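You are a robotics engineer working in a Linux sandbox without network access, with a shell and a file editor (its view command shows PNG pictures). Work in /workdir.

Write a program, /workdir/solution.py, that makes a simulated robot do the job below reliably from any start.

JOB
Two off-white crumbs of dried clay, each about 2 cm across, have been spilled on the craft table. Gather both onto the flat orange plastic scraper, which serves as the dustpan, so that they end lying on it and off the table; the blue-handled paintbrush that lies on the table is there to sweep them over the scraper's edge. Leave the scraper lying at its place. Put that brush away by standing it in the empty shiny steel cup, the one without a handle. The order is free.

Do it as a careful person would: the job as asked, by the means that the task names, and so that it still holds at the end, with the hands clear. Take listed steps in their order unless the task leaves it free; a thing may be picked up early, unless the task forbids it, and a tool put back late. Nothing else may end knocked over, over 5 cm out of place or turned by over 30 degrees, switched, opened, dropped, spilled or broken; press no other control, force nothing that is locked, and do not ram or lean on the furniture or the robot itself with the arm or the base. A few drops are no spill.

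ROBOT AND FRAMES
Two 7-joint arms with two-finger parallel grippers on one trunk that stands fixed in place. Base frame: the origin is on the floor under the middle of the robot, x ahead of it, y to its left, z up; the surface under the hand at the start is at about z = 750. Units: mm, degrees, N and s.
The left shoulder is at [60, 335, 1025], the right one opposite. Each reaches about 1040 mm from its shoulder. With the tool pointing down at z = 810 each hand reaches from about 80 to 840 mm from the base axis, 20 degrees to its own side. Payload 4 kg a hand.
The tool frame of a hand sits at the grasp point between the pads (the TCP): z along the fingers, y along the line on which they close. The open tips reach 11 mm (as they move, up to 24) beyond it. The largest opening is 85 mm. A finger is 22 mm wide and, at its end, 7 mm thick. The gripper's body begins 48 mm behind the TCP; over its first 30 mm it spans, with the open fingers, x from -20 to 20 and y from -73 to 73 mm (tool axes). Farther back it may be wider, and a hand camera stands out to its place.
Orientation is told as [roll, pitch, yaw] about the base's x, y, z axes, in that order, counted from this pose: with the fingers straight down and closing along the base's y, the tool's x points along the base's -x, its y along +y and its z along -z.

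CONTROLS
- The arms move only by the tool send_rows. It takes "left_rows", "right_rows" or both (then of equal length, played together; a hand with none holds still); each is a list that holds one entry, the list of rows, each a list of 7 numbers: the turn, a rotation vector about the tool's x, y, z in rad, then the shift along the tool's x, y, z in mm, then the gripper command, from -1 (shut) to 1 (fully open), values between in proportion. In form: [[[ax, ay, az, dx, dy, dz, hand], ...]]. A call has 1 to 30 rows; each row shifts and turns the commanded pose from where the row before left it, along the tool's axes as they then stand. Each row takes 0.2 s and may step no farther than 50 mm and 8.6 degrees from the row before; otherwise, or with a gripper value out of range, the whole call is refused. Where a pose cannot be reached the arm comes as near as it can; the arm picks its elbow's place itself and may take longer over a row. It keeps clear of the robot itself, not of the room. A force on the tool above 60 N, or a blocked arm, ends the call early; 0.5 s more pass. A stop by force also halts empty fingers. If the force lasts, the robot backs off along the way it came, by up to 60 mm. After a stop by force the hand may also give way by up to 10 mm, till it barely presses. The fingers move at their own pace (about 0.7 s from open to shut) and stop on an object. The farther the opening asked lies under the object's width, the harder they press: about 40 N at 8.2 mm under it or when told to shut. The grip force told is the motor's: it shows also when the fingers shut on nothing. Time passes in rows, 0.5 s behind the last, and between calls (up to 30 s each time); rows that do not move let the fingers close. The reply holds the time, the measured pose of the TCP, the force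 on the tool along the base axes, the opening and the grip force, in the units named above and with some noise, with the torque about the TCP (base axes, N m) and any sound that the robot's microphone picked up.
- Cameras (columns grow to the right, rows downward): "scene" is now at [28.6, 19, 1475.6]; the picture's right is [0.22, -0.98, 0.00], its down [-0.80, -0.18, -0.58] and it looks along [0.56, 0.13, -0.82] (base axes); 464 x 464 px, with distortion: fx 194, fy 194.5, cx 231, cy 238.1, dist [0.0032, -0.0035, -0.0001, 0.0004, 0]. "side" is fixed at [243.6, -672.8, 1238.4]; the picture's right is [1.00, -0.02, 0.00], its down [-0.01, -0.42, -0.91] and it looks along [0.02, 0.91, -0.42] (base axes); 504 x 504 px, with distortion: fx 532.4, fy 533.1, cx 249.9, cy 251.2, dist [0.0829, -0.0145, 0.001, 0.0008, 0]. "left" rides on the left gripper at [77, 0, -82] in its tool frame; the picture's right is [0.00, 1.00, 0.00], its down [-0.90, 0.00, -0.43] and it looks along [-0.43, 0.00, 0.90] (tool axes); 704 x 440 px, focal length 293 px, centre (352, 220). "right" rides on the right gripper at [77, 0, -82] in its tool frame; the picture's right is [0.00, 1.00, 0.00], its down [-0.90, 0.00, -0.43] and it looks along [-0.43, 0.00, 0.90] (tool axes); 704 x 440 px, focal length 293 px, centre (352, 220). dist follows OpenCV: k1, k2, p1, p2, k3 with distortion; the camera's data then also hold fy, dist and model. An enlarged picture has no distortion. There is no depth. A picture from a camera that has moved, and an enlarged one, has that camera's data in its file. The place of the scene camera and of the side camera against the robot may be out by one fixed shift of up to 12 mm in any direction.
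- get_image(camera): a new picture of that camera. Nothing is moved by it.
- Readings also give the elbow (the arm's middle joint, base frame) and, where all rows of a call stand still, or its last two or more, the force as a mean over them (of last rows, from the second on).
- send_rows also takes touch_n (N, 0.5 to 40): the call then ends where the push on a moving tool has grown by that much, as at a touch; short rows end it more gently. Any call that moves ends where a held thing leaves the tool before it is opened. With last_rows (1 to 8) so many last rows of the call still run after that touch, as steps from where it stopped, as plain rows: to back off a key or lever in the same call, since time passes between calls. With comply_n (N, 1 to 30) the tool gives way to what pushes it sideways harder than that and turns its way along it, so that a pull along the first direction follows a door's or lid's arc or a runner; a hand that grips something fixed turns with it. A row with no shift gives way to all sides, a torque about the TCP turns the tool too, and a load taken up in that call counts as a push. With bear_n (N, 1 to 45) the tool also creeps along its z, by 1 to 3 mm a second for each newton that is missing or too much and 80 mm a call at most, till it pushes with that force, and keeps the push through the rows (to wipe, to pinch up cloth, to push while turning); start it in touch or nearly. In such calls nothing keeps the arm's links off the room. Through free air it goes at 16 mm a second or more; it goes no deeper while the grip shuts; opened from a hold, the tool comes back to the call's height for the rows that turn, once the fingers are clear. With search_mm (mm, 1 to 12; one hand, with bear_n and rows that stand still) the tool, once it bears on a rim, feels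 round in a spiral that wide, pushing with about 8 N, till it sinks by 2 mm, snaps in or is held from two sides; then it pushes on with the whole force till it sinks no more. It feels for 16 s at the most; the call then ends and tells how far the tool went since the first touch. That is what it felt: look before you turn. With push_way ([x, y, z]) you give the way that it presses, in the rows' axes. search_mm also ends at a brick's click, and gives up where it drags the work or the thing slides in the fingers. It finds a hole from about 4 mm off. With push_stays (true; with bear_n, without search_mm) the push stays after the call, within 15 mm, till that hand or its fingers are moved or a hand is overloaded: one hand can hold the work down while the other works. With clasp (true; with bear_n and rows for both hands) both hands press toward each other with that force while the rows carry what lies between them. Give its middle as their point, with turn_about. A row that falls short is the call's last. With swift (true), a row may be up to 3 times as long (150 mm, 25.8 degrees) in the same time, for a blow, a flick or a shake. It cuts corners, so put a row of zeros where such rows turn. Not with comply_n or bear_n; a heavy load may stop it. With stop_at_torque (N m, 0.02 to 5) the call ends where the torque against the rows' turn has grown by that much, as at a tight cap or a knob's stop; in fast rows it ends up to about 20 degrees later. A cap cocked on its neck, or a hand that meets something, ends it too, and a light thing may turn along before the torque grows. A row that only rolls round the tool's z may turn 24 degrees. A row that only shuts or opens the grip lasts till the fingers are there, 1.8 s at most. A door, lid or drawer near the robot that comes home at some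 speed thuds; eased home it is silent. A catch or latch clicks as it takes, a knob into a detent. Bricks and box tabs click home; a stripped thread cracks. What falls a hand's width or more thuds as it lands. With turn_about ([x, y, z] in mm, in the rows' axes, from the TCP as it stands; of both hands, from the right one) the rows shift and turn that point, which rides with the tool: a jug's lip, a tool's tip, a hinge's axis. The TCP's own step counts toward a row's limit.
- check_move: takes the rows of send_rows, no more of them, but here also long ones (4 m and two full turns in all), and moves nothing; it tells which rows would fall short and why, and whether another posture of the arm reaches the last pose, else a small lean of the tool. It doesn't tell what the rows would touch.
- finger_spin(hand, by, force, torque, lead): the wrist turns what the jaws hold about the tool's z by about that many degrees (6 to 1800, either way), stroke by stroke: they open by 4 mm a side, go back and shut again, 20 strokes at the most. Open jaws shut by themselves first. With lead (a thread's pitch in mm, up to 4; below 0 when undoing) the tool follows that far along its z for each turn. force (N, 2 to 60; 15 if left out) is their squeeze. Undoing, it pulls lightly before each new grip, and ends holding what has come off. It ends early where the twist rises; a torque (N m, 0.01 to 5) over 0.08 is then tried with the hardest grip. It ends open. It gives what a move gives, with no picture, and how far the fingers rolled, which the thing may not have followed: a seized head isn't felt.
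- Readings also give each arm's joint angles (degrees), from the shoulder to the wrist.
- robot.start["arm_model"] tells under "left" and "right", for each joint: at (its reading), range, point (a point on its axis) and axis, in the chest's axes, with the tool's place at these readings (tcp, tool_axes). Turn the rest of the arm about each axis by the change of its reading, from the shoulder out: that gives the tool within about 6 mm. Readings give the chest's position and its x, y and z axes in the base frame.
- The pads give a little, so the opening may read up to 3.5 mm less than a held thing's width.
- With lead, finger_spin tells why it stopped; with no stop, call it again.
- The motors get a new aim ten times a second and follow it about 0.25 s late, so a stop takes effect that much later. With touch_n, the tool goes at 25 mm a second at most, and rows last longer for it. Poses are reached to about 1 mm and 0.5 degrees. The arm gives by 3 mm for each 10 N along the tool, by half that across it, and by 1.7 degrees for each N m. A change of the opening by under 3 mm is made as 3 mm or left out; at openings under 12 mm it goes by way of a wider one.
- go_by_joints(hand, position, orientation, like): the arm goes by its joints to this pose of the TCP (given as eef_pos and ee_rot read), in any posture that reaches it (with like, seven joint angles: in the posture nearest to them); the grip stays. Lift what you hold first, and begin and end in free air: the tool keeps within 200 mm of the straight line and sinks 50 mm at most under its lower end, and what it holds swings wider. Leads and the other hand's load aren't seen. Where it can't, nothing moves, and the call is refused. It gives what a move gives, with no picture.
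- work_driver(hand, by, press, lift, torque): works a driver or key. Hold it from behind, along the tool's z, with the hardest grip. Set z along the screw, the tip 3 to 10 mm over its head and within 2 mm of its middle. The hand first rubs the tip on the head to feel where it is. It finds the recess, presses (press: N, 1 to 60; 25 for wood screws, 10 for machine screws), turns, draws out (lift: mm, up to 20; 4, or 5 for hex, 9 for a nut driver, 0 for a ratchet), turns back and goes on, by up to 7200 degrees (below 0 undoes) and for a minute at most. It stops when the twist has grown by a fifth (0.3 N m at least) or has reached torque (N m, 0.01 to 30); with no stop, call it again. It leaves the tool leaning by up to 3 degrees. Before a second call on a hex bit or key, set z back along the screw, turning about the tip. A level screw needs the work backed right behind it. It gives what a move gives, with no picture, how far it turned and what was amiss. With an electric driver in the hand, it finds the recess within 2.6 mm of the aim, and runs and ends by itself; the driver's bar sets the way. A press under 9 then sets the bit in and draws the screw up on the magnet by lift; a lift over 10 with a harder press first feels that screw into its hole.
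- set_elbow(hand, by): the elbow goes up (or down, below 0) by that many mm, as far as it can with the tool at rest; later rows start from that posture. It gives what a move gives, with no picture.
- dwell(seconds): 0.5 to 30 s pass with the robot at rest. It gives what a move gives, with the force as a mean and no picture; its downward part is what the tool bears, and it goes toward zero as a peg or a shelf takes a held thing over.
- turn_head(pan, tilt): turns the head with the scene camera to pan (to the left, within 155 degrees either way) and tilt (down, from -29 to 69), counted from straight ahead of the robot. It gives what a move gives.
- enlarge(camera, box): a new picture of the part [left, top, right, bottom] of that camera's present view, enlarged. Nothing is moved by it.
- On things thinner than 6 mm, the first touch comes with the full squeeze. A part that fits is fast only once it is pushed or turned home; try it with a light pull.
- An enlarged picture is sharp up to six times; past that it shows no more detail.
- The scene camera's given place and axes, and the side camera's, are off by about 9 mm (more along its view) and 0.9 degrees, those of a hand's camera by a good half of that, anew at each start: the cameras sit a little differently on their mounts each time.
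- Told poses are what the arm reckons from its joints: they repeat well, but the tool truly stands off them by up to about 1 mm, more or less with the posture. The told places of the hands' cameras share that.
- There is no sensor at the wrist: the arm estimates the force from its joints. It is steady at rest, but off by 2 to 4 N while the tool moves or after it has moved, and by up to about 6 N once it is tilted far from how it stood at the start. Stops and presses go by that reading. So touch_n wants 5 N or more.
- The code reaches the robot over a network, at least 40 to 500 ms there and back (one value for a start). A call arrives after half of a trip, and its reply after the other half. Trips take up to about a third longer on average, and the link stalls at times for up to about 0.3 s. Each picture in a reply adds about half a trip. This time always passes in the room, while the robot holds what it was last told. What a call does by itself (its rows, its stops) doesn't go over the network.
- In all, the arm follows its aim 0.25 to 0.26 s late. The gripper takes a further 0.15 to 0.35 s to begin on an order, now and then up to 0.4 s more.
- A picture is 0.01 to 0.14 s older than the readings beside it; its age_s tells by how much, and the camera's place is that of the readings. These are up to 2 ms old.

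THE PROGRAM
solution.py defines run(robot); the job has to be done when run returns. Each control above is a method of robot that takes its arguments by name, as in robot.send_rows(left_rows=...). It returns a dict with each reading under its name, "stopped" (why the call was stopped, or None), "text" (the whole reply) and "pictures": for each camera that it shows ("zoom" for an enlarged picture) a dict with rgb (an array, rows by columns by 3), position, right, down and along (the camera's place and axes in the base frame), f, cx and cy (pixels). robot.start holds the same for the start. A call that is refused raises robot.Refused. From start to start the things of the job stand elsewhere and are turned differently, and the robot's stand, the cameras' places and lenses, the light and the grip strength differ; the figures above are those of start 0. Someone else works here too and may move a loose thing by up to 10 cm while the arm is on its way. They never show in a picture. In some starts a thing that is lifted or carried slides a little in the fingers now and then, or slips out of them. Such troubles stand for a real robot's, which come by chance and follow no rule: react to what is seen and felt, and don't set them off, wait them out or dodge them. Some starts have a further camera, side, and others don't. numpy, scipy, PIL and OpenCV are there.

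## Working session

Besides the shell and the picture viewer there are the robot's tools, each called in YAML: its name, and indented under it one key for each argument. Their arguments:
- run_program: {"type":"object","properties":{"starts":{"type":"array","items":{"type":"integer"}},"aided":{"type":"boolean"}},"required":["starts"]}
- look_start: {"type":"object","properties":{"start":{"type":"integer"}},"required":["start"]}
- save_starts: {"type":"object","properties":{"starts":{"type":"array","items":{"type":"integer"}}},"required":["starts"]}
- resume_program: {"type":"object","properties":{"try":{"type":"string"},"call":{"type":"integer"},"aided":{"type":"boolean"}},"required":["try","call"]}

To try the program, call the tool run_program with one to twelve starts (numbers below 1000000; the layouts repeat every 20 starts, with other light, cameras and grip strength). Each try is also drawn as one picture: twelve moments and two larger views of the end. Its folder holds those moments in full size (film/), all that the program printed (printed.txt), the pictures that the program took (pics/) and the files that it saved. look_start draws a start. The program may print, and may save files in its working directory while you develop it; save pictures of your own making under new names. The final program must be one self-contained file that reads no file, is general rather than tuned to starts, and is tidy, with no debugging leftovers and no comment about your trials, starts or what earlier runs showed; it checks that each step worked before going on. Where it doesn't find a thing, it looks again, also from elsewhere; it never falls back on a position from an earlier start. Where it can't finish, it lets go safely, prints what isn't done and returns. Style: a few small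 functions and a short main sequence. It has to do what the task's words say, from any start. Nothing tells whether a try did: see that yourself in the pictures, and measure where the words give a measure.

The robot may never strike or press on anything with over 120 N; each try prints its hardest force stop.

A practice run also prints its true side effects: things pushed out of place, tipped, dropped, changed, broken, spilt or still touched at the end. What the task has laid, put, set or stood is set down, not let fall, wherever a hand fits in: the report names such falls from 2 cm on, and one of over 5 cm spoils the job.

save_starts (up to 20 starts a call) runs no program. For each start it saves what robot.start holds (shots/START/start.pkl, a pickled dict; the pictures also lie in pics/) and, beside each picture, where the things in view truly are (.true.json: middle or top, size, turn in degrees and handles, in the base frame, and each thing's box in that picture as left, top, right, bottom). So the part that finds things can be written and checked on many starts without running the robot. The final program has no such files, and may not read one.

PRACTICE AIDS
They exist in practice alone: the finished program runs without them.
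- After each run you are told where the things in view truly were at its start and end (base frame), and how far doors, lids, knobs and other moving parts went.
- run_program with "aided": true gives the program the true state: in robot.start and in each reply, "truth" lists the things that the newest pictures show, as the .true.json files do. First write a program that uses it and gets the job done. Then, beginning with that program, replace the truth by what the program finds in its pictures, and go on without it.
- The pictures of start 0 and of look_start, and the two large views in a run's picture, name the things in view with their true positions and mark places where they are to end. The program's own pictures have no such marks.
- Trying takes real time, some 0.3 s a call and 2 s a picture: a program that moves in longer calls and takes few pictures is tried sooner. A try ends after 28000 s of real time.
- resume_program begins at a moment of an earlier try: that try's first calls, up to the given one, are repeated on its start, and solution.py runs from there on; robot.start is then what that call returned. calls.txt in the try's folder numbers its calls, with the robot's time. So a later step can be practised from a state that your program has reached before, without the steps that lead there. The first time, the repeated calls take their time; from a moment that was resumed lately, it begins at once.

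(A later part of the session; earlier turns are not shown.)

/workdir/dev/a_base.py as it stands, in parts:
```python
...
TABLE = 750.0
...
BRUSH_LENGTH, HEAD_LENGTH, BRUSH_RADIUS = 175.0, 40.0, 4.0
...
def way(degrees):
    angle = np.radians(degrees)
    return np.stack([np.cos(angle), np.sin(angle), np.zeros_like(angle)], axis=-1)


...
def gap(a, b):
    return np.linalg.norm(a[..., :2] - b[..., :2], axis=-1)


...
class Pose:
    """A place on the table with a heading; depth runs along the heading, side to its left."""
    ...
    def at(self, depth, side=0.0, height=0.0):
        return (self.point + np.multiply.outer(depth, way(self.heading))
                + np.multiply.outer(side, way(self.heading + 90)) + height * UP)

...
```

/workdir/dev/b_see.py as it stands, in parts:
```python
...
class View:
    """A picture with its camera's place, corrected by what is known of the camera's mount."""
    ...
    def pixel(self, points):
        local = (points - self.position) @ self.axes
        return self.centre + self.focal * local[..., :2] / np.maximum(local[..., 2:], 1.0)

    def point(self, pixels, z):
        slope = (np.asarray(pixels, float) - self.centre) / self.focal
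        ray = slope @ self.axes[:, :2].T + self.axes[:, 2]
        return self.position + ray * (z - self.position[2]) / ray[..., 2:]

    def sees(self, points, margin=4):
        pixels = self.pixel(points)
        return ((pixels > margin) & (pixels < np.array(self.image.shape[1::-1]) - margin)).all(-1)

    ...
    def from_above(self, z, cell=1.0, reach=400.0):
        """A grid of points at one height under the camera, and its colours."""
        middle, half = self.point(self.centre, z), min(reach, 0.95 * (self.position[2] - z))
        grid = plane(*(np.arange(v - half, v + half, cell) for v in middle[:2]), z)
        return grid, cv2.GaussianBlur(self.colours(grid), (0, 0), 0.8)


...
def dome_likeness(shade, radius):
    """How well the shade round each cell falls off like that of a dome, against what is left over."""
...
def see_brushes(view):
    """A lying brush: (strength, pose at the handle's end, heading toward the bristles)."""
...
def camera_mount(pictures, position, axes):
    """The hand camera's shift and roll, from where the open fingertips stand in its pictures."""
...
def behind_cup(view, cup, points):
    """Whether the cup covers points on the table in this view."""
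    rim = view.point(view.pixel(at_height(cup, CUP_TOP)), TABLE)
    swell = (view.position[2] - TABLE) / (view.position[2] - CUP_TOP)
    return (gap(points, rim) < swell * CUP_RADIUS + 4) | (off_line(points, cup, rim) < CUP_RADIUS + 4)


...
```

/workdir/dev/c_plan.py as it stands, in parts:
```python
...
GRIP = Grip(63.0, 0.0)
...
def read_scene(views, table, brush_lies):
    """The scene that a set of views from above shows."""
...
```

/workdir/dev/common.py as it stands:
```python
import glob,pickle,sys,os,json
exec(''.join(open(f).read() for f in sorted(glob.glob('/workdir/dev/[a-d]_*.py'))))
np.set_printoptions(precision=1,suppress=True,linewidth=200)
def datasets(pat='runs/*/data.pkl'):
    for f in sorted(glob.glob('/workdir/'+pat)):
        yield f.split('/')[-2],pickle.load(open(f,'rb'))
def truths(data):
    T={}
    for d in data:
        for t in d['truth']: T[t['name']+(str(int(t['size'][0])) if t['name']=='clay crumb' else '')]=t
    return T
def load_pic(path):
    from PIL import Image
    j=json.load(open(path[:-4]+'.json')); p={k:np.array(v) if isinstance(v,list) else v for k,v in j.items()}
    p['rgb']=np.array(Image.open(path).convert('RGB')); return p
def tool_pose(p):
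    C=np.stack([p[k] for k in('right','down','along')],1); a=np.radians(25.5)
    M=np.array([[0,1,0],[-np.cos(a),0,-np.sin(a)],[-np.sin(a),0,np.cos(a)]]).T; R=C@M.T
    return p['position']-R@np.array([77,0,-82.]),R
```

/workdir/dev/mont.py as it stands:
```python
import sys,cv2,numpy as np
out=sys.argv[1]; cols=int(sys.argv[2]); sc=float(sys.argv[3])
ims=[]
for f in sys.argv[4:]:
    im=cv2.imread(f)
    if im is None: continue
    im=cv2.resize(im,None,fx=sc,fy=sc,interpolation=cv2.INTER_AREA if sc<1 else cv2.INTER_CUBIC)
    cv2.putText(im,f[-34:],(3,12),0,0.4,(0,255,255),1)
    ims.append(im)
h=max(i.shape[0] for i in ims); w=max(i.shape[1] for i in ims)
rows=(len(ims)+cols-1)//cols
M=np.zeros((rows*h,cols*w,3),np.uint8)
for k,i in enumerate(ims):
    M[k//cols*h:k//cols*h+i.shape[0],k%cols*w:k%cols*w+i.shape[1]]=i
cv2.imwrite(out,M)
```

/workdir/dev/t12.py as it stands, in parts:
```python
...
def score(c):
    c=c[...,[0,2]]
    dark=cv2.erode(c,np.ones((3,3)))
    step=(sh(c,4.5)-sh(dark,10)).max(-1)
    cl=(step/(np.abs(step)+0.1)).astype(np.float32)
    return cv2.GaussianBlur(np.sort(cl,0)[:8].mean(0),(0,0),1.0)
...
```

```bash
cd /workdir && cat > dev/lk.py <<'EOF'
exec(open('/workdir/dev/common.py').read())
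def looks(run):
    """looks of a run, each with its picture path"""
    L=pickle.load(open(f'/workdir/runs/{run}/looks.pkl','rb'))
    js=[(f,json.load(open(f))) for f in sorted(glob.glob(f'/workdir/runs/{run}/pics/*.json'), key=lambda f:int(os.path.basename(f).split('_')[0])) if 'true' not in f]
    js=[(f,j) for f,j in js if f.endswith('_left.json') or f.endswith('_right.json')]
    k=0
    for l in L:
        l['path']=None
        for i in range(k,len(js)):
            f,j=js[i]
            if f.endswith(l['hand']+'.json') and np.abs(np.array(j['position'])-l['at']).max()<0.11:
                l['path']=f[:-5]+'.png'; k=i+1; break
    return L
def view_of(l,L=None):
    m=l['mount']
    if m is None: m=next((x['mount'] for x in L if x['hand']==l['hand'] and x['mount'] is not None),np.zeros(4))
    return View(load_pic(l['path']),m)
if __name__=='__main__' and len(sys.argv)>1 and sys.argv[0].endswith('lk.py'):
    for l in looks(sys.argv[1])[int(sys.argv[2]):int(sys.argv[3])]:
        print(l['n'],l['path'] and os.path.basename(l['path']),'/'.join(l['ctx']),l['pose'][0],'J',l['joints'].round(),'E',l['elbow'].round())
EOF
python dev/lk.py 020_start1 0 18; python dev/lk.py 020_start6 0 16;  python dev/lk.py 020_start15 0 30
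```

```text
5 007_left.png survey [ 395.2   79.8 1025.2] J [ 58.   5.   9. 111.  24.  50. -63.] E [ 2.  2. -1.]
8 010_left.png survey [ 395.4  240.1 1024.8] J [ 46.  -9.  20. 124.  21.  43. -39.] E [-10. -23.   1.]
11 013_left.png survey [ 394.7  399.9 1024.8] J [ 46. -19.  49. 126.  18.  42.  -6.] E [  19. -115.   14.]
16 019_right.png survey [ 394.8  -80.  1024.3] J [-68. -36. -80. 109. -34.  55.  -4.] E [ 131. -198.   80.]
19 023_right.png survey [ 394.3 -240.4 1024.1] J [-60. -22. -59. 122. -26.  46.  14.] E [  34. -165.   27.]
22 026_right.png survey [ 394.8 -400.8 1025.2] J [-58. -10. -32. 124. -23.  45.  40.] E [-19. -47.   1.]
26 031_right.png pick_up [487.3 -66.  884.3] J [  6.  44. -46.  88.  34.  63.  22.] E [-80. 103.  34.]
29 035_right.png pick_up [486.2 -70.7 829.8] J [  7.  47. -42.  92.  37.  56.  20.] E [-78. 108.  35.]
36 043_right.png pick_up [485.1 -70.7 801.1] J [  8.  49. -40.  94.  38.  52.  19.] E [-74. 109.  34.]
39 047_right.png sweep [334.9 -42.2 810.1] J [ 26.  38. -23. 108.  11.  43. -56.] E [-51.  51.   8.]
44 053_right.png sweep [ 330.8 -156.   811.3] J [ 11.  32. -24. 121.  14.  37. -46.] E [-38.  61.   7.]
47 056_right.png sweep [ 328.9 -155.1  811. ] J [ 11.  32. -24. 121.  13.  36. -47.] E [-38.  59.   8.]
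52 062_right.png sweep [ 321.2 -248.   810.9] J [ -3.  28. -23. 129.  14.  33. -35.] E [-19.  61.   6.]
55 066_right.png sweep [ 372.1 -317.5  809.7] J [-18.  33. -38. 127.  46.  39.  27.] E [-25. 108.  19.]
60 071_right.png sweep [ 332.2 -311.1  810.4] J [-17.  30. -39. 134.  48.  35.  24.] E [-30. 100.  18.]
64 077_right.png sweep_over_edge [ 362.4 -294.7  806.2] J [-28.  37.  -1. 130. -52.  42. -96.] E [ 5.  7. -0.]
68 083_right.png sweep [ 356.7 -311.8  808. ] J [ -3.  48. -53. 130.  68.  70.  74.] E [-113.  150.   61.]
72 088_right.png sweep_over_edge [ 361.6 -294.3  806.8] J [-28.  36.  -2. 130. -52.  42. -96.] E [ 6.  8. -1.]
5 007_right.png survey [ 395.2  -79.9 1024.9] J [ 67.   5.  18. 111.  23.  49. -62.] E [ 6. -5. -1.]
8 010_right.png survey [ 395.4 -240.4 1024.8] J [ 59. -11.  30. 125.  25.  45. -43.] E [-20.  37.   2.]
11 013_right.png survey [ 394.8 -400.  1025. ] J [ 56. -23.  53. 126.  27.  45. -16.] E [ 17. 156.  26.]
16 019_left.png survey [ 395.4   79.5 1025.8] J [ 36.   6. -16. 110.  27.  51. -66.] E [-11.  -9.  -0.]
19 023_left.png survey [ 394.7  239.6 1025.4] J [ 27.  -8.   3. 124.  15.  42. -33.] E [-1. -2. -0.]
22 026_left.png survey [ 395.   400.2 1025.1] J [ 22. -13.  34. 126.   3.  41.  10.] E [ 14. -56.   3.]
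25 030_left.png pick_up/find_cup [426.4 292.9 939.5] J [ 28.   7.  24. 124.  -2.  35.  -4.] E [ 3. 17. -0.]
29 035_left.png pick_up [369.2 195.3 885.1] J [  56.   20.   42.  121.  -19.   45. -100.] E [26. 73.  8.]
32 038_left.png pick_up [370.1 190.8 830.2] J [ 51.  27.  36. 125. -27.  36. -93.] E [31. 79.  9.]
39 046_left.png pick_up [370.5 190.  800.6] J [ 47.  31.  31. 126. -32.  30. -89.] E [30. 76.  9.]
42 050_left.png lay_down/find_cup [431.6 197.8 940.4] J [  62.   28.   47.  101.   -7.   64. -104.] E [43. 94. 16.]
52 061_left.png pick_up/find_cup [434.1 197.1 940.3] J [  62.   28.   47.  101.   -7.   64. -104.] E [43. 96. 16.]
56 066_left.png pick_up [359.6 204.4 885.1] J [ 56.  18.  42. 124. -18.  44. -93.] E [24. 68.  6.]
59 069_left.png pick_up [361.  218.5 830.1] J [ 48.  26.  36. 128. -27.  34. -82.] E [24. 77.  8.]
62 072_left.png pick_up [361.3 203.1 829.8] J [ 50.  26.  36. 127. -27.  34. -85.] E [28. 76.  8.]
66 077_left.png survey [ 394.1   80.8 1025.5] J [ 76.   5.  28. 112.  22.  49. -61.] E [11.  9. -1.]
5 007_left.png survey [ 394.9   79.5 1025.1] J [ 75.   5.  27. 112.  22.  48. -61.] E [11.  9. -1.]
8 010_left.png survey [ 395.1  240.3 1024.9] J [ 65. -11.  34. 125.  26.  46. -45.] E [-24. -45.   3.]
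11 014_left.png survey [ 394.9  400.1 1024.8] J [ 63. -27.  55. 126.  33.  48. -23.] E [  12. -184.   36.]
16 020_right.png survey [ 394.3  -79.8 1024.6] J [-86. -70. -49. 110. -67.  97.  28.] E [  62. -368.  282.]
19 023_right.png survey [ 394.9 -240.6 1025.1] J [-97. -56. -48. 123. -59.  86.  57.] E [ -88. -378.  184.]
22 027_right.png survey [ 395.4 -400.9 1024.9] J [-118.  -36.  -56.  123.  -54.   74.   79.] E [-177. -207.   75.]
27 034_left.png pick_up/find_cup [519.9 226.3 940.6] J [150. -30. 118. 108.  44.  51. -52.] E [ -53. -126.   31.]
36 044_right.png pick_up/find_cup [519.9 136.3 938.8] J [-105.  -74.  -76.   58.  -80.   96.  -13.] E [  97. -165.  182.]
40 050_right.png pick_up [570.1  33.  885. ] J [-121.  -73.  -88.   56.  -78.  101.  112.] E [  66. -165.  147.]
43 053_right.png pick_up [568.1  31.1 829.5] J [-120.  -78.  -90.   60.  -80.   96.  114.] E [  82. -169.  161.]
50 062_right.png pick_up [568.2  30.6 796.7] J [-120.  -80.  -90.   62.  -81.   94.  115.] E [  90. -168.  167.]
53 066_right.png lay_down/find_cup [524.7 130.2 938.2] J [-115.  -67.  -90.   59.  -85.  100.   84.] E [  75. -171.  137.]
63 078_right.png pick_up/find_cup [527.7 131.5 940. ] J [-116.  -67.  -92.   57.  -84.  100.   83.] E [  74. -165.  130.]
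67 082_right.png pick_up [519.7  50.5 884.1] J [-113.  -72.  -88.   64.  -75.  100.  119.] E [  88. -181.  164.]
70 086_right.png pick_up [520.4  51.9 829.6] J [-113.  -77.  -89.   67.  -78.   96.  121.] E [ 102. -179.  177.]
77 095_right.png pick_up [520.3  51.6 800.7] J [-112.  -79.  -91.   69.  -79.   94.  122.] E [ 111. -176.  178.]
80 099_right.png sweep [ 312.7 -335.6  807.6] J [-138.  -73.  -96.  112.  -48.   92.  139.] E [ -28. -283.  210.]
85 105_right.png sweep [ 425.8 -361.6  807.6] J [-149.  -76.  -99.   88.  -50.  100.  130.] E [ -31. -242.  181.]
88 108_right.png sweep [ 420.  -368.1  810.5] J [-133.  -67.  -90.  119.  -66.   72.  150.] E [ -50. -292.  207.]
93 114_right.png sweep [ 459.1 -374.   810.6] J [-136.  -69.  -91.  112.  -66.   74.  147.] E [ -49. -284.  206.]
106 129_left.png pick_up [ 412.3 -215.7  884.6] J [  70.   58.   39.   49.  -33.   82. -132.] E [62. 48. 15.]
109 133_left.png pick_up [ 409.8 -215.2  830.3] J [  72.   60.   38.   55.  -34.   74. -130.] E [68. 51. 18.]
116 141_left.png pick_up [ 410.1 -214.6  796.9] J [  72.   63.   38.   56.  -36.   71. -129.] E [73. 53. 19.]
119 144_left.png sweep_over_edge [ 436.2 -320.9  806.1] J [ 51.  56.  -5.  75. -35.  21. -46.] E [-18. -11.  -3.]
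123 149_left.png survey [ 395.4   81.  1023. ] J [ 71.   5.  23. 112.  22.  48. -62.] E [ 9.  7. -1.]
126 152_left.png survey [ 394.5  240.9 1023. ] J [ 65. -12.  35. 125.  27.  45. -46.] E [-25. -47.   4.]
129 155_left.png survey [ 394.6  400.6 1024.1] J [ 62. -26.  56. 126.  32.  48. -21.] E [  14. -178.   34.]
134 161_right.png survey [ 394.4  -79.9 1024.5] J [-87. -72. -48. 110. -68.  98.  29.] E [  56. -370.  289.]
137 164_right.png survey [ 394.8 -240.6 1024.8] J [-98. -57. -46. 123. -60.  88.  58.] E [ -97. -384.  193.]
140 168_right.png survey [ 395.  -401.  1024.3] J [-120.  -37.  -56.  124.  -55.   76.   81.] E [-189. -212.   83.]
```

```bash
cd /workdir && python dev/mont.py dev/m1.png 2 1 runs/020_start1/pics/071_right.png runs/020_start1/pics/077_right.png runs/020_start1/pics/083_right.png runs/020_start15/pics/144_left.png runs/020_start6/pics/069_left.png runs/020_start6/pics/072_left.png; python - <<'EOF'
import pickle
s=pickle.load(open('/workdir/shots/15/start.pkl','rb'))
import json
print(s.keys())
for h in ('left','right'):
    m=s['arm_model'][h]
    print(h, json.dumps(m)[:1800])
for k in range(20):
    s=pickle.load(open(f'/workdir/shots/{k}/start.pkl','rb'))
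    print(k, s['left_joint angles'], s['right_joint angles'])
EOF
```

```text
dict_keys(['stopped', 'text', 'time_s', 'left_eef_pos', 'left_ee_rot', 'left_force', 'left_torque', 'left_width', 'left_finger_force', 'left_joint angles', 'left_elbow', 'right_eef_pos', 'right_ee_rot', 'right_force', 'right_torque', 'right_width', 'right_finger_force', 'right_joint angles', 'right_elbow', 'chest position', 'chest axes', 'head pan, tilt', 'pictures', 'arm_model'])
left {"at": [23.81, 36.27, -14.96, 44.27, 8.93, 100.34, 145.71], "range": [[-175.0, 175.0], [-126.0, 126.0], [-175.0, 175.0], [2.0, 145.0], [-175.0, 175.0], [-117.0, 117.0], [-175.0, 175.0]], "point": [[60.0, 330.0, -128.4], [62.2, 334.9, 0.0], [178.6, 290.5, 169.6], [288.8, 235.2, 340.2], [454.4, 114.3, 378.3], [540.4, 55.3, 397.2], [540.1, 55.3, 229.7]], "axis": [[0.0, 0.0, -1.0], [0.4036, 0.9149, 0.0], [0.5413, -0.2388, 0.8062], [0.5804, 0.7999, -0.1528], [0.8123, -0.5554, 0.1783], [0.5644, 0.8255, 0.0001], [-0.001, 0.0008, -1.0]], "slides": [false, false, false, false, false, false, false], "tcp": [539.9, 55.4, 87.7], "tool_axes": [[-1.0, 0.0012, 0.001], [0.0012, 1.0, 0.0008], [-0.001, 0.0008, -1.0]]}
right {"at": [-51.9, 19.96, -89.75, 86.51, 20.02, 93.2, 143.39], "range": [[-175.0, 175.0], [-126.0, 126.0], [-175.0, 175.0], [2.0, 145.0], [-175.0, 175.0], [-117.0, 117.0], [-175.0, 175.0]], "point": [[60.0, -330.0, -128.4], [55.8, -333.3, 0.0], [95.1, -393.8, 197.7], [135.7, -445.6, 397.7], [298.9, -316.6, 411.5], [383.7, -253.2, 417.4], [383.6, -253.2, 249.9]], "axis": [[0.0, 0.0, 1.0], [0.787, 0.617, 0.0], [-0.2106, 0.2687, -0.9399], [-0.5765, 0.7424, 0.3414], [-0.8009, -0.5963, -0.0557], [-0.5972, 0.8021, -0.0005], [-0.0003, 0.0004, 1.0]], "slides": [false, false, false, false, false, false, false], "tcp": [383.7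, -253.2, 107.9], "tool_axes": [[-1.0, -0.0009, -0.0003], [-0.0009, 1.0, -0.0004], [0.0003, -0.0004, -1.0]]}
0 [3.9, 4.6, -12.2, 84.0, 1.0, 91.6, 163.8] [-0.4, 16.5, -35.0, 79.7, 9.4, 86.6, 146.0]
1 [33.1, 6.6, -2.2, 80.2, 0.3, 93.2, 144.8] [-21.5, 18.8, -58.8, 87.6, 16.1, 82.8, 141.9]
2 [-8.0, 4.0, -23.6, 88.0, 1.6, 88.2, 164.4] [4.5, 18.0, -31.8, 78.3, 9.4, 86.3, 144.4]
3 [-7.4, 14.5, -40.4, 76.6, 9.3, 92.3, 148.4] [-5.8, 18.2, -42.3, 84.4, 12.2, 82.0, 143.3]
4 [-6.2, 17.1, -43.4, 75.4, 11.7, 92.0, 144.5] [-35.3, 33.8, -76.7, 84.3, 32.8, 87.3, 139.5]
5 [-26.6, 15.6, -41.2, 85.4, 10.2, 82.9, 165.1] [36.7, 10.9, -2.2, 76.7, 0.4, 92.3, 140.9]
6 [128.6, -39.0, 85.1, 93.3, 38.9, 90.3, 135.6] [40.9, 12.7, 1.1, 76.3, -0.4, 91.1, 140.2]
7 [4.4, 10.8, -21.3, 78.5, 3.9, 91.4, 154.8] [-0.6, 16.5, -36.3, 72.4, 9.7, 94.1, 146.2]
8 [5.6, 14.2, -24.9, 77.9, 5.9, 89.1, 150.0] [-31.9, 34.0, -73.8, 83.6, 32.5, 86.3, 138.9]
9 [-28.3, 17.6, -64.4, 87.0, 15.9, 85.3, 143.7] [14.9, 20.3, -23.0, 73.8, 7.9, 87.5, 143.2]
10 [42.4, 12.4, 3.6, 71.5, -0.8, 96.1, 141.0] [120.0, -34.9, 78.9, 88.0, 34.5, 97.9, 142.3]
11 [24.9, 37.9, -16.2, 47.5, 9.9, 95.5, 143.2] [124.3, -29.9, 72.4, 88.8, 28.9, 99.7, 131.0]
12 [5.9, 16.2, -27.3, 78.9, 7.3, 86.7, 147.2] [-31.6, 10.3, -57.8, 82.3, 8.7, 92.0, 154.6]
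13 [126.2, -43.7, 77.6, 94.5, 42.7, 95.2, 131.6] [0.3, 20.5, -39.6, 80.6, 13.0, 83.4, 140.4]
14 [-3.9, 20.2, -43.1, 83.4, 13.8, 81.8, 140.5] [-12.3, 15.9, -48.0, 76.3, 11.7, 92.8, 145.9]
15 [23.8, 36.3, -15.0, 44.3, 8.9, 100.3, 145.7] [-51.9, 20.0, -89.8, 86.5, 20.0, 93.2, 143.4]
16 [8.5, 19.6, -30.6, 71.3, 9.8, 91.7, 142.8] [-39.4, 33.4, -79.9, 85.2, 32.8, 88.4, 140.5]
17 [-14.5, 29.7, -52.2, 76.6, 23.1, 84.4, 144.0] [-9.7, 16.0, -44.8, 79.8, 11.2, 88.6, 145.8]
18 [2.1, 18.5, -36.1, 75.1, 10.9, 89.6, 143.2] [-15.2, 25.7, -45.7, 80.0, 18.3, 81.8, 149.8]
19 [58.9, 24.0, 88.0, 79.9, -24.3, 98.4, -155.0] [38.3, 12.4, -1.9, 76.3, 0.4, 91.3, 139.8]
```

View /workdir/dev/m1.png

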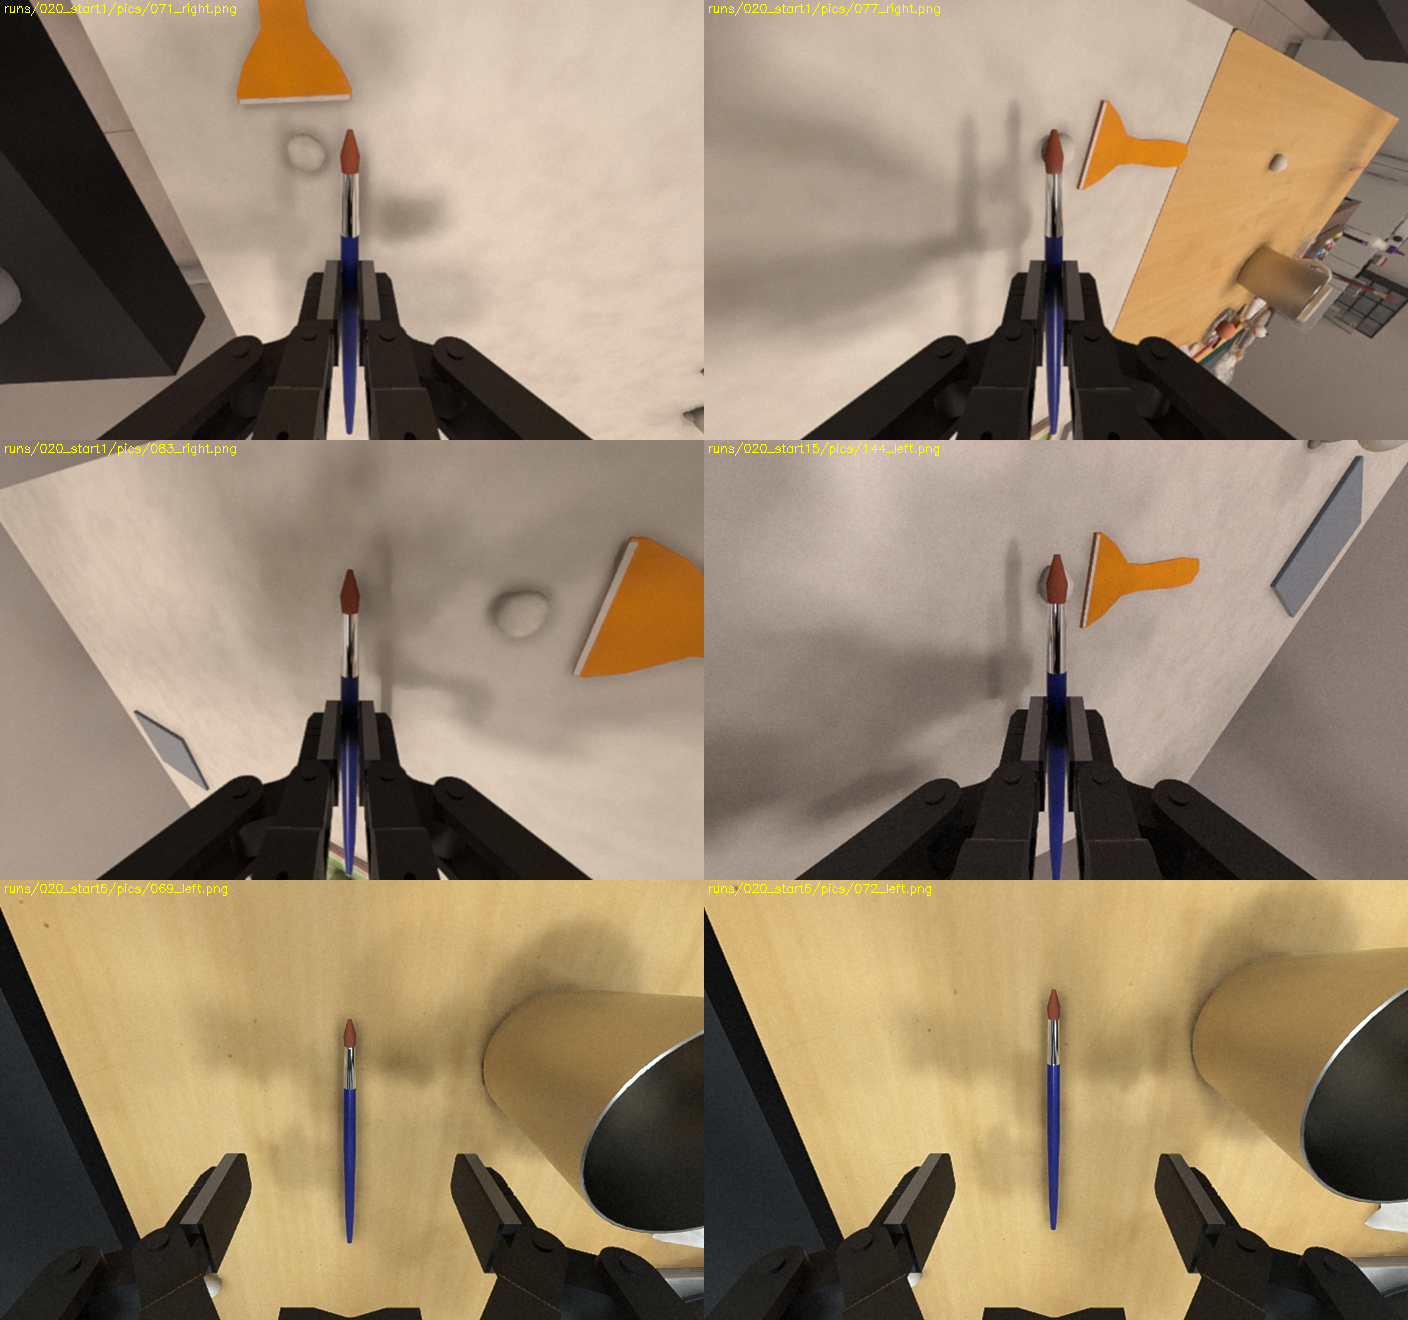

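```bash
cd /workdir && cat > dev/t17.py <<'EOF'
exec(open('/workdir/dev/lk.py').read())
L=looks('020_start6')
out=[]
for l in L[12:15]:
    view=view_of(l,L)
    grid, colours = view.from_above(TABLE + BRUSH_RADIUS)
    blueness = colours[..., 2] - colours[..., 0]
    blue = (blueness - cv2.blur(blueness, (41, 41)) > 0.3) & (blueness > 0) & view.sees(grid)
    b=l['truth']['blue paintbrush']; P=Pose(np.array(b['centre'])+87.5*way(b['yaw']),b['yaw']+180)
    print(l['path'],b['centre'],b['yaw'],[(s,p.at(87.5),p.heading) for s,p in see_brushes(view)])
    c=view.colours(P.at(np.arange(0,180,4.),0,4)[None])[0]; print(np.round((c[:,2]-c[:,0])*10).astype(int))
    out.append(cv2.resize(np.dstack([blue*255]*3).astype(np.uint8),(400,400)))
cv2.imwrite('dev/m1.png',np.hstack(out))
EOF
python dev/t17.py
```

```text
/workdir/runs/020_start6/pics/066_left.png [360.0, 182.0, 754.0] 90.0 [(0.43331857956945896, array([361.1, 194.2, 750. ]), 90.43519077820964)]
[ -5 -10  -8  -9  -8  -1   0   0   0   0   0   5  10  10  10  11  12  11  11  10  10  11  10  11  11  10  10  10  11  10  10   9  10   9   9   9   9   9   8   8   7   6   4   2   0]
/workdir/runs/020_start6/pics/069_left.png [360.0, 182.0, 754.0] 90.0 [(0.6979826968163252, array([361.1, 178.7, 750. ]), 90.31718064093505)]
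[-6 -8 -8 -8 -8  0  0  1  0  0 -1  2 10 10 10 10 10 10 10 10 10 10  9 10  9  9  9 10  9  9  9  9  9  8  9  8  9  8  9  8  8  8  6  4  2]
/workdir/runs/020_start6/pics/072_left.png [360.0, 182.0, 754.0] 90.0 []
[-5 -8 -8 -8 -9  0  0  1  0  1  0  3 10  9 10 11 11 11 10 10  9  9  8 10  9  9 10 10 10 10  9  9  9  9  9  8  8  8  8  9  8  7  6  5  3]
```

View /workdir/dev/m1.png

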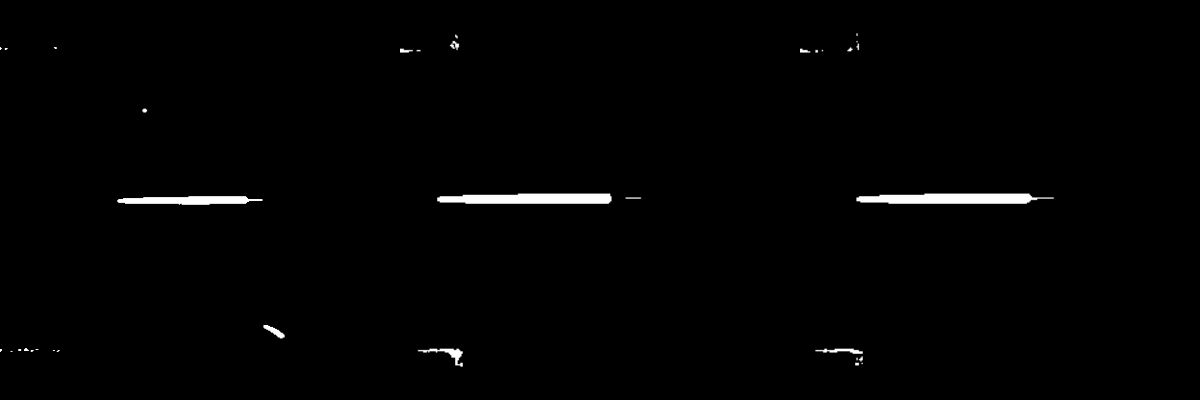

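```bash
cd /workdir && cat > dev/t18.py <<'EOF'
exec(open('/workdir/dev/lk.py').read())
for run,lo,hi in (('020_start12',50,260),('020_start1',30,70),('020_start15',70,125)):
  print(run)
  for l in looks(run):
    if not(l['held'] and lo<l['n']<hi and 'survey' not in l['ctx']): continue
    b=l['truth']['blue paintbrush']
    if l['n']-b['n']>0: continue
    p,A=l['pose']; f,t=b['foot_top_z']; c=np.array(b['centre'])
    mid=p+A@GRIP.point(87.5); d=A@(GRIP.point(0)-GRIP.point(1))
    sl=np.sign((t+f)/2-(p+A@GRIP.pinch)[2])*np.degrees(np.arcsin(np.clip((t-f-6)/175,-1,1)))
    print(l['n'],l['hand'][0],l['ctx'][-1][:12],'mid err',A.T@(c-mid),'slope %.1f model %.1f'%(sl,-np.degrees(np.arcsin(d[2]))),'foot %.1f model tip %.1f'%(f,(p+A@GRIP.point(0))[2]),'top %.1f model end %.1f'%(t,(p+A@GRIP.point(175))[2]))
print(b)
EOF
python dev/t18.py; grep -n "" runs/020_start12/calls.txt | sed -n 104,124p | cut -c1-170
```

```text
020_start12
57 r pick_up mid err [ 2.5  0.3 -0.3] slope 1.6 model -0.1 foot 775.0 model tip 779.8 top 786.0 model end 779.5
60 r sweep mid err [ 2.4  0.5 -1.5] slope 8.9 model 8.3 foot 776.0 model tip 779.2 top 809.0 model end 804.5
65 r sweep mid err [ 2.4  0.3 -0.7] slope 8.2 model 8.0 foot 778.0 model tip 780.4 top 809.0 model end 804.8
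68 r sweep mid err [ 2.3  0.2 -0.6] slope 8.2 model 7.9 foot 778.0 model tip 780.7 top 809.0 model end 804.8
73 r sweep mid err [ 2.5  0.2 -0.4] slope 8.2 model 7.9 foot 778.0 model tip 780.9 top 809.0 model end 805.0
76 r sweep mid err [ 3.   0.3 -0.6] slope 8.2 model 7.9 foot 778.0 model tip 780.7 top 809.0 model end 804.8
81 r sweep mid err [ 2.2 -0.3 -1.2] slope 8.2 model 7.9 foot 778.0 model tip 781.1 top 809.0 model end 805.2
104 l pick_up mid err [ 3.4  1.4 -0.9] slope 1.3 model 0.1 foot 773.0 model tip 777.0 top 783.0 model end 777.3
107 l sweep_over_e mid err [ 3.6 -0.  -1.5] slope 8.5 model 7.8 foot 777.0 model tip 780.2 top 809.0 model end 803.9
111 l sweep_over_e mid err [ 3.6 -0.  -1.5] slope 8.5 model 7.8 foot 777.0 model tip 780.2 top 809.0 model end 803.9
119 l sweep_over_e mid err [ 4.  -0.6 -0.5] slope 6.2 model 7.8 foot 781.0 model tip 781.4 top 806.0 model end 805.1
125 l sweep_over_e mid err [ 3.8 -0.3 -1.4] slope 6.2 model 7.9 foot 781.0 model tip 781.3 top 806.0 model end 805.3
146 l pick_up mid err [ 1.9 -0.8 -1.3] slope 1.6 model 0.1 foot 775.0 model tip 779.6 top 786.0 model end 779.9
149 l sweep_over_e mid err [ 1.7 -0.4 -1.8] slope 8.9 model 8.1 foot 778.0 model tip 781.4 top 811.0 model end 806.0
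153 l sweep_over_e mid err [ 1.9 -0.7 -0.8] slope 8.9 model 8.1 foot 778.0 model tip 781.4 top 811.0 model end 806.0
161 l sweep_over_e mid err [ 2.5 -0.9  0.1] slope 4.9 model 8.0 foot 783.0 model tip 781.6 top 804.0 model end 805.9
167 l sweep mid err [0.8 1.4 0.4] slope 4.3 model 8.0 foot 784.0 model tip 781.3 top 803.0 model end 805.7
170 l sweep_over_e mid err [ 2.  -0.4  0.1] slope 4.9 model 8.0 foot 783.0 model tip 781.4 top 804.0 model end 805.7
174 l sweep_over_e mid err [ 2.  -0.4  0.1] slope 4.9 model 8.0 foot 783.0 model tip 781.4 top 804.0 model end 805.7
182 l sweep_over_e mid err [ 1.3 -1.8 -0.3] slope 4.9 model 7.9 foot 783.0 model tip 782.5 top 804.0 model end 806.5
188 l sweep_over_e mid err [ 1.1 -0.7 -0.5] slope 5.9 model 7.9 foot 781.0 model tip 781.1 top 805.0 model end 805.1
191 l sweep_over_e mid err [ 1.8 -0.9 -0.7] slope 4.9 model 8.0 foot 783.0 model tip 781.7 top 804.0 model end 806.0
194 l sweep_over_e mid err [ 1.8 -0.8 -0.9] slope 4.9 model 8.0 foot 782.0 model tip 780.5 top 803.0 model end 804.8
198 l sweep_over_e mid err [ 2.5 -1.4 -1.2] slope 4.9 model 8.0 foot 782.0 model tip 780.5 top 803.0 model end 804.8
206 l sweep_over_e mid err [ 1.6 -0.6 -0.1] slope 4.6 model 8.0 foot 783.0 model tip 781.2 top 803.0 model end 805.5
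212 l sweep_over_e mid err [ 1.6 -0.5 -0.5] slope 5.9 model 8.1 foot 781.0 model tip 780.8 top 805.0 model end 805.5
215 l sweep_over_e mid err [ 2.  -0.3 -0.9] slope 4.9 model 8.0 foot 783.0 model tip 781.3 top 804.0 model end 805.7
218 l sweep_over_e mid err [ 2.2 -1.  -0.7] slope 4.9 model 8.0 foot 783.0 model tip 780.7 top 804.0 model end 805.1
239 l pick_up mid err [ 1.1 -0.9 -0.8] slope 1.3 model -0.0 foot 775.0 model tip 779.2 top 785.0 model end 779.2
242 l sweep_over_e mid err [ 2.  -0.9 -1.7] slope 8.5 model 8.0 foot 778.0 model tip 780.8 top 810.0 model end 805.1
246 l sweep_over_e mid err [ 1.3 -0.3 -1.4] slope 8.5 model 8.0 foot 778.0 model tip 780.8 top 810.0 model end 805.1
254 l sweep_over_e mid err [ 1.8 -0.8  0.7] slope 2.3 model 7.9 foot 785.0 model tip 781.1 top 798.0 model end 805.1
020_start1
36 r pick_up mid err [ 1.8 -0.6  0.1] slope -1.3 model -0.1 foot 775.0 model tip 780.2 top 785.0 model end 779.9
39 r sweep mid err [ 1.3 -0.3 -0.4] slope 8.9 model 8.2 foot 777.0 model tip 780.3 top 810.0 model end 805.3
44 r sweep mid err [ 1.3 -0.2 -0.3] slope 8.5 model 7.9 foot 778.0 model tip 781.8 top 810.0 model end 805.9
47 r sweep mid err [ 1.1 -0.3 -0.5] slope 8.5 model 8.0 foot 778.0 model tip 781.4 top 810.0 model end 805.8
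52 r sweep mid err [ 1.8 -0.2 -0.8] slope 8.5 model 7.9 foot 778.0 model tip 781.4 top 810.0 model end 805.5
55 r sweep mid err [ 1.3 -0.3  0. ] slope 8.2 model 7.8 foot 777.0 model tip 780.3 top 808.0 model end 804.1
60 r sweep mid err [ 2.1  0.2 -0.4] slope 8.5 model 7.8 foot 777.0 model tip 781.0 top 809.0 model end 804.8
64 r sweep_over_e mid err [ 1.2 -0.1 -0.9] slope 9.5 model 7.8 foot 775.0 model tip 780.6 top 810.0 model end 804.4
68 r sweep mid err [ 1.   0.1 -0.7] slope 10.2 model 8.3 foot 775.0 model tip 780.9 top 812.0 model end 806.2
020_start15
77 r pick_up mid err [ 0.3  0.6 -1.3] slope 1.3 model -0.1 foot 776.0 model tip 779.8 top 786.0 model end 779.5
80 r sweep mid err [ 1.2 -0.1 -1.2] slope 9.5 model 8.2 foot 777.0 model tip 780.6 top 812.0 model end 805.6
85 r sweep mid err [ 1.3  0.2 -0.3] slope 9.5 model 8.0 foot 776.0 model tip 780.8 top 811.0 model end 805.2
88 r sweep mid err [ 0.8 -0.  -1. ] slope 8.2 model 8.0 foot 778.0 model tip 780.9 top 809.0 model end 805.3
93 r sweep mid err [ 0.7 -0.3 -0.9] slope 8.5 model 7.9 foot 778.0 model tip 781.1 top 810.0 model end 805.2
116 l pick_up mid err [ 0.1  0.8 -1.1] slope 1.0 model -0.0 foot 772.0 model tip 775.9 top 781.0 model end 775.9
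119 l sweep_over_e mid err [ 1.6  0.5 -0.5] slope 10.2 model 8.1 foot 775.0 model tip 780.2 top 812.0 model end 804.8
{'name': 'blue paintbrush', 'centre': [417.0, -341.0, 793.0], 'size': [175.0, 9.0, 8.0], 'yaw': 21.0, 'tilt': 37, 'foot_top_z': [775.0, 812.0], 'n': 119}
104:104 162.1 s get_image
105:105 162.8 s check_move
106:106 167.2 s send_rows
107:107 167.5 s get_image
108:108 169.4 s send_rows
109:109 169.8 s check_move
110:110 177.1 s send_rows
111:111 177.5 s get_image
112:112 179.1 s send_rows
113:113 181.7 s send_rows
114:114 183.6 s send_rows
115:115 184.0 s check_move
116:116 185.7 s send_rows
117:117 187.5 s send_rows
118:118 189.7 s send_rows
119:119 190.1 s get_image
120:120 191.6 s send_rows
121:121 191.9 s check_move
122:122 197.9 s send_rows
123:123 198.4 s check_move
124:124 200.2 s send_rows
```

```bash
cd /workdir && ls runs; ls runs/020_start12/pics | sed -n 1,12p; ls runs/019_start0 runs/013_start0; ls runs/019_start0/pics | wc -l; python -c "import mujoco" 2>&1 | tail -1; python dev/t15.py
```

```text
002_start0
003_start0
004_start0
005_start0
006_start0
007_start0
008_start0
009_start16
010_start1
010_start10
010_start16
010_start2
010_start5
010_start9
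011_start20
011_start23
011_start24
011_start26
011_start27
011_start28
011_start31
011_start32
011_start33
011_start34
011_start35
011_start37
012_start46
012_start48
012_start49
012_start50
012_start52
012_start53
012_start55
012_start56
012_start58
012_start59
013_start0
014_start0
015_start0
016_start0
017_start0
018_start0
019_start0
020_start1
020_start12
020_start15
020_start6
000_left.json
000_left.png
000_right.json
000_right.png
000_scene.json
000_scene.png
000_side.json
000_side.png
007_left.json
007_left.png
010_left.json
010_left.png
runs/013_start0:
calls.txt
film
film.png
log.txt
pics
printed.txt
solution.py

runs/019_start0:
calls.txt
film
film.png
log.txt
pics
printed.txt
res.txt
solution.py
444
46 0.28s [l l 115/0]..E48....E58 [175, 17]
48 0.40s [r r 63/0].E54..E64 [147, 12]
49 0.30s [l l 63/0]..E59...E69 [145, 18]
50 0.38s [l r 87/0]..E58../30...E68 [157, 21]
52 0.19s [l r 87/0]...E74/-18./-30./30....E83/-18 [97, 0]
53 0.37s [r r 63/0].E54.....E64 [130, 16]
55 0.17s [l l 63/0]./30./-30E95/-35./-30.../-30E104/-35 [104, 1]
56 0.15s there is no clear wa [121, 68]
58 0.40s [r r 63/0]..E46../30.E56 [75, 17]
59 0.45s [r r 63/0]....E44../30....E53 [100, 17]
```

```bash
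cd /workdir && cat > dev/mkset.py <<'EOF'
# patches of the top-down colour map round every true crumb and round the strongest false hits
exec(open('/workdir/dev/lk.py').read())
items=[]
def add(tag,view,crumbs,front,cup,held,pose,close):
    items.append(dict(tag=tag,view=view,crumbs=crumbs,front=front,cup=cup,held=held,pose=pose,close=close))
for run in sys.argv[1:]:
    L=looks(run); seen=[]
    for l in L:
        if not l['path'] or l['front'] is None: continue
        T=l['truth']; 
        if not all(k in T for k in('clay crumb20','clay crumb17')): continue
        cr=[np.array(T[k]['centre']) for k in('clay crumb20','clay crumb17')]
        key=np.concatenate([l['at'],*cr,l['along']*100])
        if any(np.abs(key-k).max()<5 for k in seen): continue
        seen.append(key)
        pic=load_pic(l['path']); 
        items.append(dict(tag=run[4:]+':'+os.path.basename(l['path'])[:3],pic=pic,mount=view_of(l,L).__dict__ and (l['mount'] if l['mount'] is not None else np.zeros(4)),crumbs=cr,front=l['front'],cup=l['cup'],held=l['held'],pose=l['pose'],close='survey' not in l['ctx']))
print(len(items)); pickle.dump(items,open('dev/set_%s.pkl'%sys.argv[1][:3],'wb'))
EOF
python dev/mkset.py 020_start1 020_start6 020_start12 020_start15; python - <<'EOF'
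import pickle
d=pickle.load(open('/workdir/runs/012_start46/data.pkl','rb')); print(len(d),d[0].keys(),[x['tag'] for x in d])
d=pickle.load(open('/workdir/runs/011_start20/data.pkl','rb')); print(len(d),d[0].keys(),[x['tag'] for x in d])
EOF
```

```text
96
13 dict_keys(['hand', 'tag', 'pic', 'truth', 'pose', 'width']) ['survey', 'survey', 'survey', 'survey', 'close', 'close', 'close', 'close', 'survey', 'survey', 'close', 'close', 'close']Traceback (most recent call last):
  File "<stdin>", line 3, in <module>
FileNotFoundError: [Errno 2] No such file or directory: '/workdir/runs/011_start20/data.pkl'
```

```bash
cd /workdir && cat > dev/mkset12.py <<'EOF'
exec(open('/workdir/dev/common.py').read())
items=[]
for n,data in datasets('runs/012*/data.pkl'):
    V=[];M={}
    for h in('left','right'):
        Sv=[d for d in data if d['hand']==h and d['tag']=='survey']
        M[h]=camera_mount([d['pic'] for d in Sv],*Sv[-1]['pose']); V+=[View(d['pic'],M[h]) for d in Sv]
    sc=read_scene(V,None,True); T=truths(data)
    for i,d in enumerate(data):
        Tc=dict(T); Tc.update(truths([d]))
        items.append(dict(tag=n[9:]+':%d'%i,pic=d['pic'],mount=M[d['hand']],crumbs=[np.array(Tc[k]['centre']) for k in('clay crumb20','clay crumb17')],front=sc.table.front,cup=np.array(Tc['steel tool cup']['centre']),held=False,pose=d['pose'],close=d['tag']!='survey'))
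pickle.dump(items,open('dev/set_012.pkl','wb')); print(len(items))
EOF
python dev/mkset12.py
cat > dev/ev.py <<'EOF'
exec(open('/workdir/dev/common.py').read())
def hidden(it,view,c):
    if not it['held']: 
        px=view.pixel(c); return px[1]>262 and (abs(px[0]-352)>85 or px[1]>400)
    px=view.pixel(c); return (abs(px[0]-350)<22 and px[1]>115) or (px[1]>250 and abs(px[0]-350)<60+max(0,px[1]-320)*2.2)
def evaluate(score,sets=None,show=10,out='dev/m1.png'):
    TR=[];FA=[]
    for f in sorted(glob.glob('/workdir/dev/set_*.pkl')):
      for it in pickle.load(open(f,'rb')):
        view=View(it['pic'],it['mount']); grid,S,col=score(view)
        ok=view.sees(grid,12)&(grid[...,0]>it['front']+2)&(grid[...,0]<it['front']+335)&(np.abs(grid[...,1])<465)&~behind_cup(view,it['cup'],grid)
        S=S*ok
        def crop(i):
            p=np.pad(col,((24,24),(24,24),(0,0)),mode='edge')[i[0]:i[0]+49,i[1]:i[1]+49]
            return (np.exp(p)-10)[...,::-1].clip(0,255).astype(np.uint8)
        far=np.ones(S.shape,bool); 
        for c in it['crumbs']:
            d=gap(grid,c); far&=d>13
            if d.min()<1 and ok[d<13].all() and (d<13).sum()>500 and not hidden(it,view,c):
                i=np.unravel_index((S*(d<7)+1e-9*(d<1)).argmax(),S.shape); TR.append((S[i],it['tag'],d[i],it['close'],crop(i),np.linalg.norm(view.position-c)))
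        i=np.unravel_index((S*far).argmax(),S.shape); FA.append((S[i],it['tag'],min(gap(grid[i],c) for c in it['crumbs']),it['close'],crop(i),0))
    TR.sort(key=lambda t:t[0]); FA.sort(key=lambda t:-t[0])
    print('true',len(TR),np.percentile([t[0] for t in TR],[0,2,5,10,25,50]).round(2).tolist(),'err',np.percentile([t[2] for t in TR if t[3]],[50,90,100]))
    print('false',len(FA),np.percentile([t[0] for t in FA],[100,98,95,90,75,50]).round(2).tolist())
    rows=[]
    for lst in (TR[:show],TR[show:2*show],FA[:show],FA[show:2*show]):
        row=[]
        for t in lst:
            im=cv2.resize(t[4],(120,120),interpolation=cv2.INTER_CUBIC); cv2.putText(im,'%.2f d%d'%(t[0],t[5] or t[2]),(1,12),0,.42,(255,0,0),1); cv2.putText(im,t[1][-9:],(1,116),0,.4,(255,0,0),1); row.append(im)
        rows.append(np.hstack(row))
    cv2.imwrite(out,np.vstack(rows)); return TR,FA
def old(view):
    grid, colours = view.from_above(TABLE + 7, reach=240)
    shade = colours[..., 1:].mean(axis=2)
    likeness = np.max([dome_likeness(shade - shade.mean(), r) for r in (8, 9.5, 11)], axis=0)
    red, green, blue = cv2.split(cv2.GaussianBlur(colours, (0, 0), 2))
    pale = (red - blue < 0.5) & (green > np.median(green) - 0.5)
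    return grid,likeness*pale,colours
if sys.argv[0].endswith('ev.py'): evaluate(old)
EOF
time python dev/ev.py
```

```text
129
true 151 [0.75, 1.4, 1.72, 1.98, 2.44, 3.06] err [1.6 2.8 7. ]
false 225 [1.97, 1.81, 1.61, 1.48, 1.32, 1.12]
real	0m40.781s
user	0m39.908s
sys	0m1.220s
```

View /workdir/dev/m1.png

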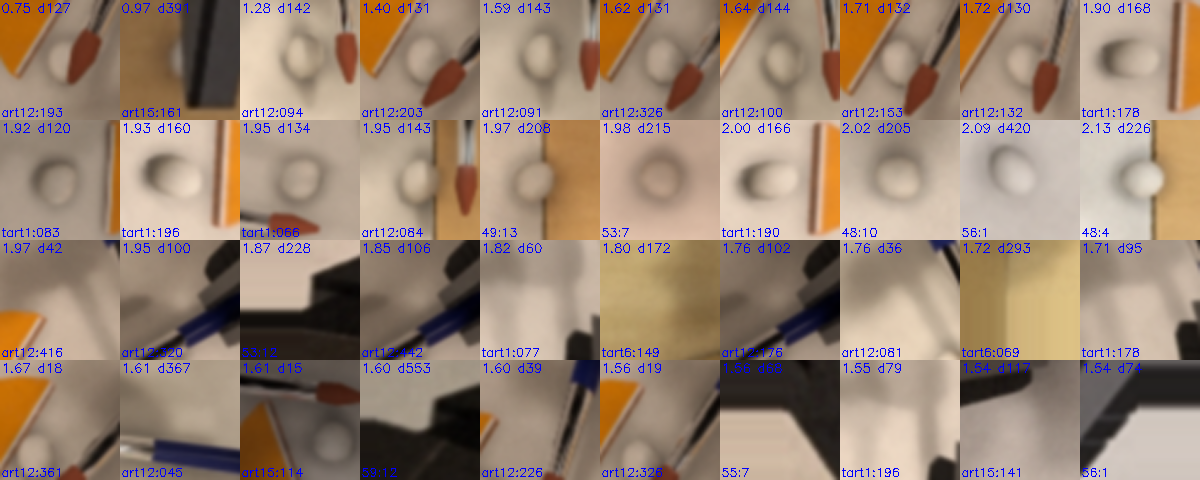

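```bash
cd /workdir && cat > dev/ev2.py <<'EOF'
exec(open('/workdir/dev/ev.py').read().replace("sys.argv[0].endswith('ev.py')","0"))
def spokes(image,radius,n=16):
    return np.stack([cv2.warpAffine(image,np.float32([[1,0,-dy],[0,1,-dx]]),image.shape[::-1],borderMode=cv2.BORDER_REPLICATE) for dx,dy,_ in radius*way(np.arange(0,360,360/n))])
def feats(view):
    grid,S,colours=old(view)
    shade=colours[...,1:].mean(axis=2)
    rim=np.min([spokes(shade,r) for r in(7,8.5,10,11.5)],axis=0)
    drop=np.sort(np.maximum(spokes(shade,3),shade)-rim,axis=0)
    drop2=np.sort(spokes(shade,4)-rim,axis=0)
    return grid,S,colours,drop,drop2
# collect candidates
C=[]
for f in sorted(glob.glob('/workdir/dev/set_*.pkl')):
  for it in pickle.load(open(f,'rb')):
    view=View(it['pic'],it['mount']); grid,S,col,drop,drop2=feats(view)
    ok=view.sees(grid,12)&(grid[...,0]>it['front']+2)&(grid[...,0]<it['front']+335)&(np.abs(grid[...,1])<465)&~behind_cup(view,it['cup'],grid)
    S=S*ok
    for _ in range(8):
        i=np.unravel_index(S.argmax(),S.shape); s=S[i]
        if s<0.7: break
        d=min(gap(grid[i],c) for c in it['crumbs']); c=min(it['crumbs'],key=lambda c:gap(grid[i],c))
        p=np.pad(col,((24,24),(24,24),(0,0)),mode='edge')[i[0]:i[0]+49,i[1]:i[1]+49]
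        C.append(dict(s=s,d=d,hid=hidden(it,view,c),drop=drop[:,i[0],i[1]].copy(),drop2=drop2[:,i[0],i[1]].copy(),patch=p.astype(np.float16),tag=it['tag'],close=it['close'],px=view.pixel(grid[i])))
        S[gap(grid,grid[i])<13]=0
pickle.dump(C,open('/workdir/dev/cands.pkl','wb')); print(len(C))
EOF
time python dev/ev2.py; cat > dev/ev3.py <<'EOF'
import pickle,numpy as np,cv2
C=pickle.load(open('/workdir/dev/cands.pkl','rb'))
T=[c for c in C if c['d']<6 and not c['hid']]; F=[c for c in C if c['d']>13]
im=np.full((500,1200,3),255,np.uint8)
for k,f in enumerate((lambda c:c['drop'][:4].mean(),lambda c:c['drop2'][:4].mean(),lambda c:c['drop2'][:7].mean())):
    for L,col in((F,(0,0,255)),(T,(0,150,0))):
        for c in L: cv2.circle(im,(int(k*400+min(c['s'],3.9)*100),int(300-np.clip(f(c),-.1,.19)*1500)),2,col,-1)
    for y in(0,.05,.1): cv2.line(im,(k*400,int(300-y*1500)),(k*400+390,int(300-y*1500)),(200,200,200),1)
    for x in(1,2): cv2.line(im,(k*400+x*100,0),(k*400+x*100,500),(200,200,200),1)
cv2.imwrite('/workdir/dev/m1.png',im); print(len(T),len(F))
EOF
python dev/ev3.py
```

```text
1361
159 1168
real	1m3.222s
user	1m6.163s
sys	0m5.660s
```

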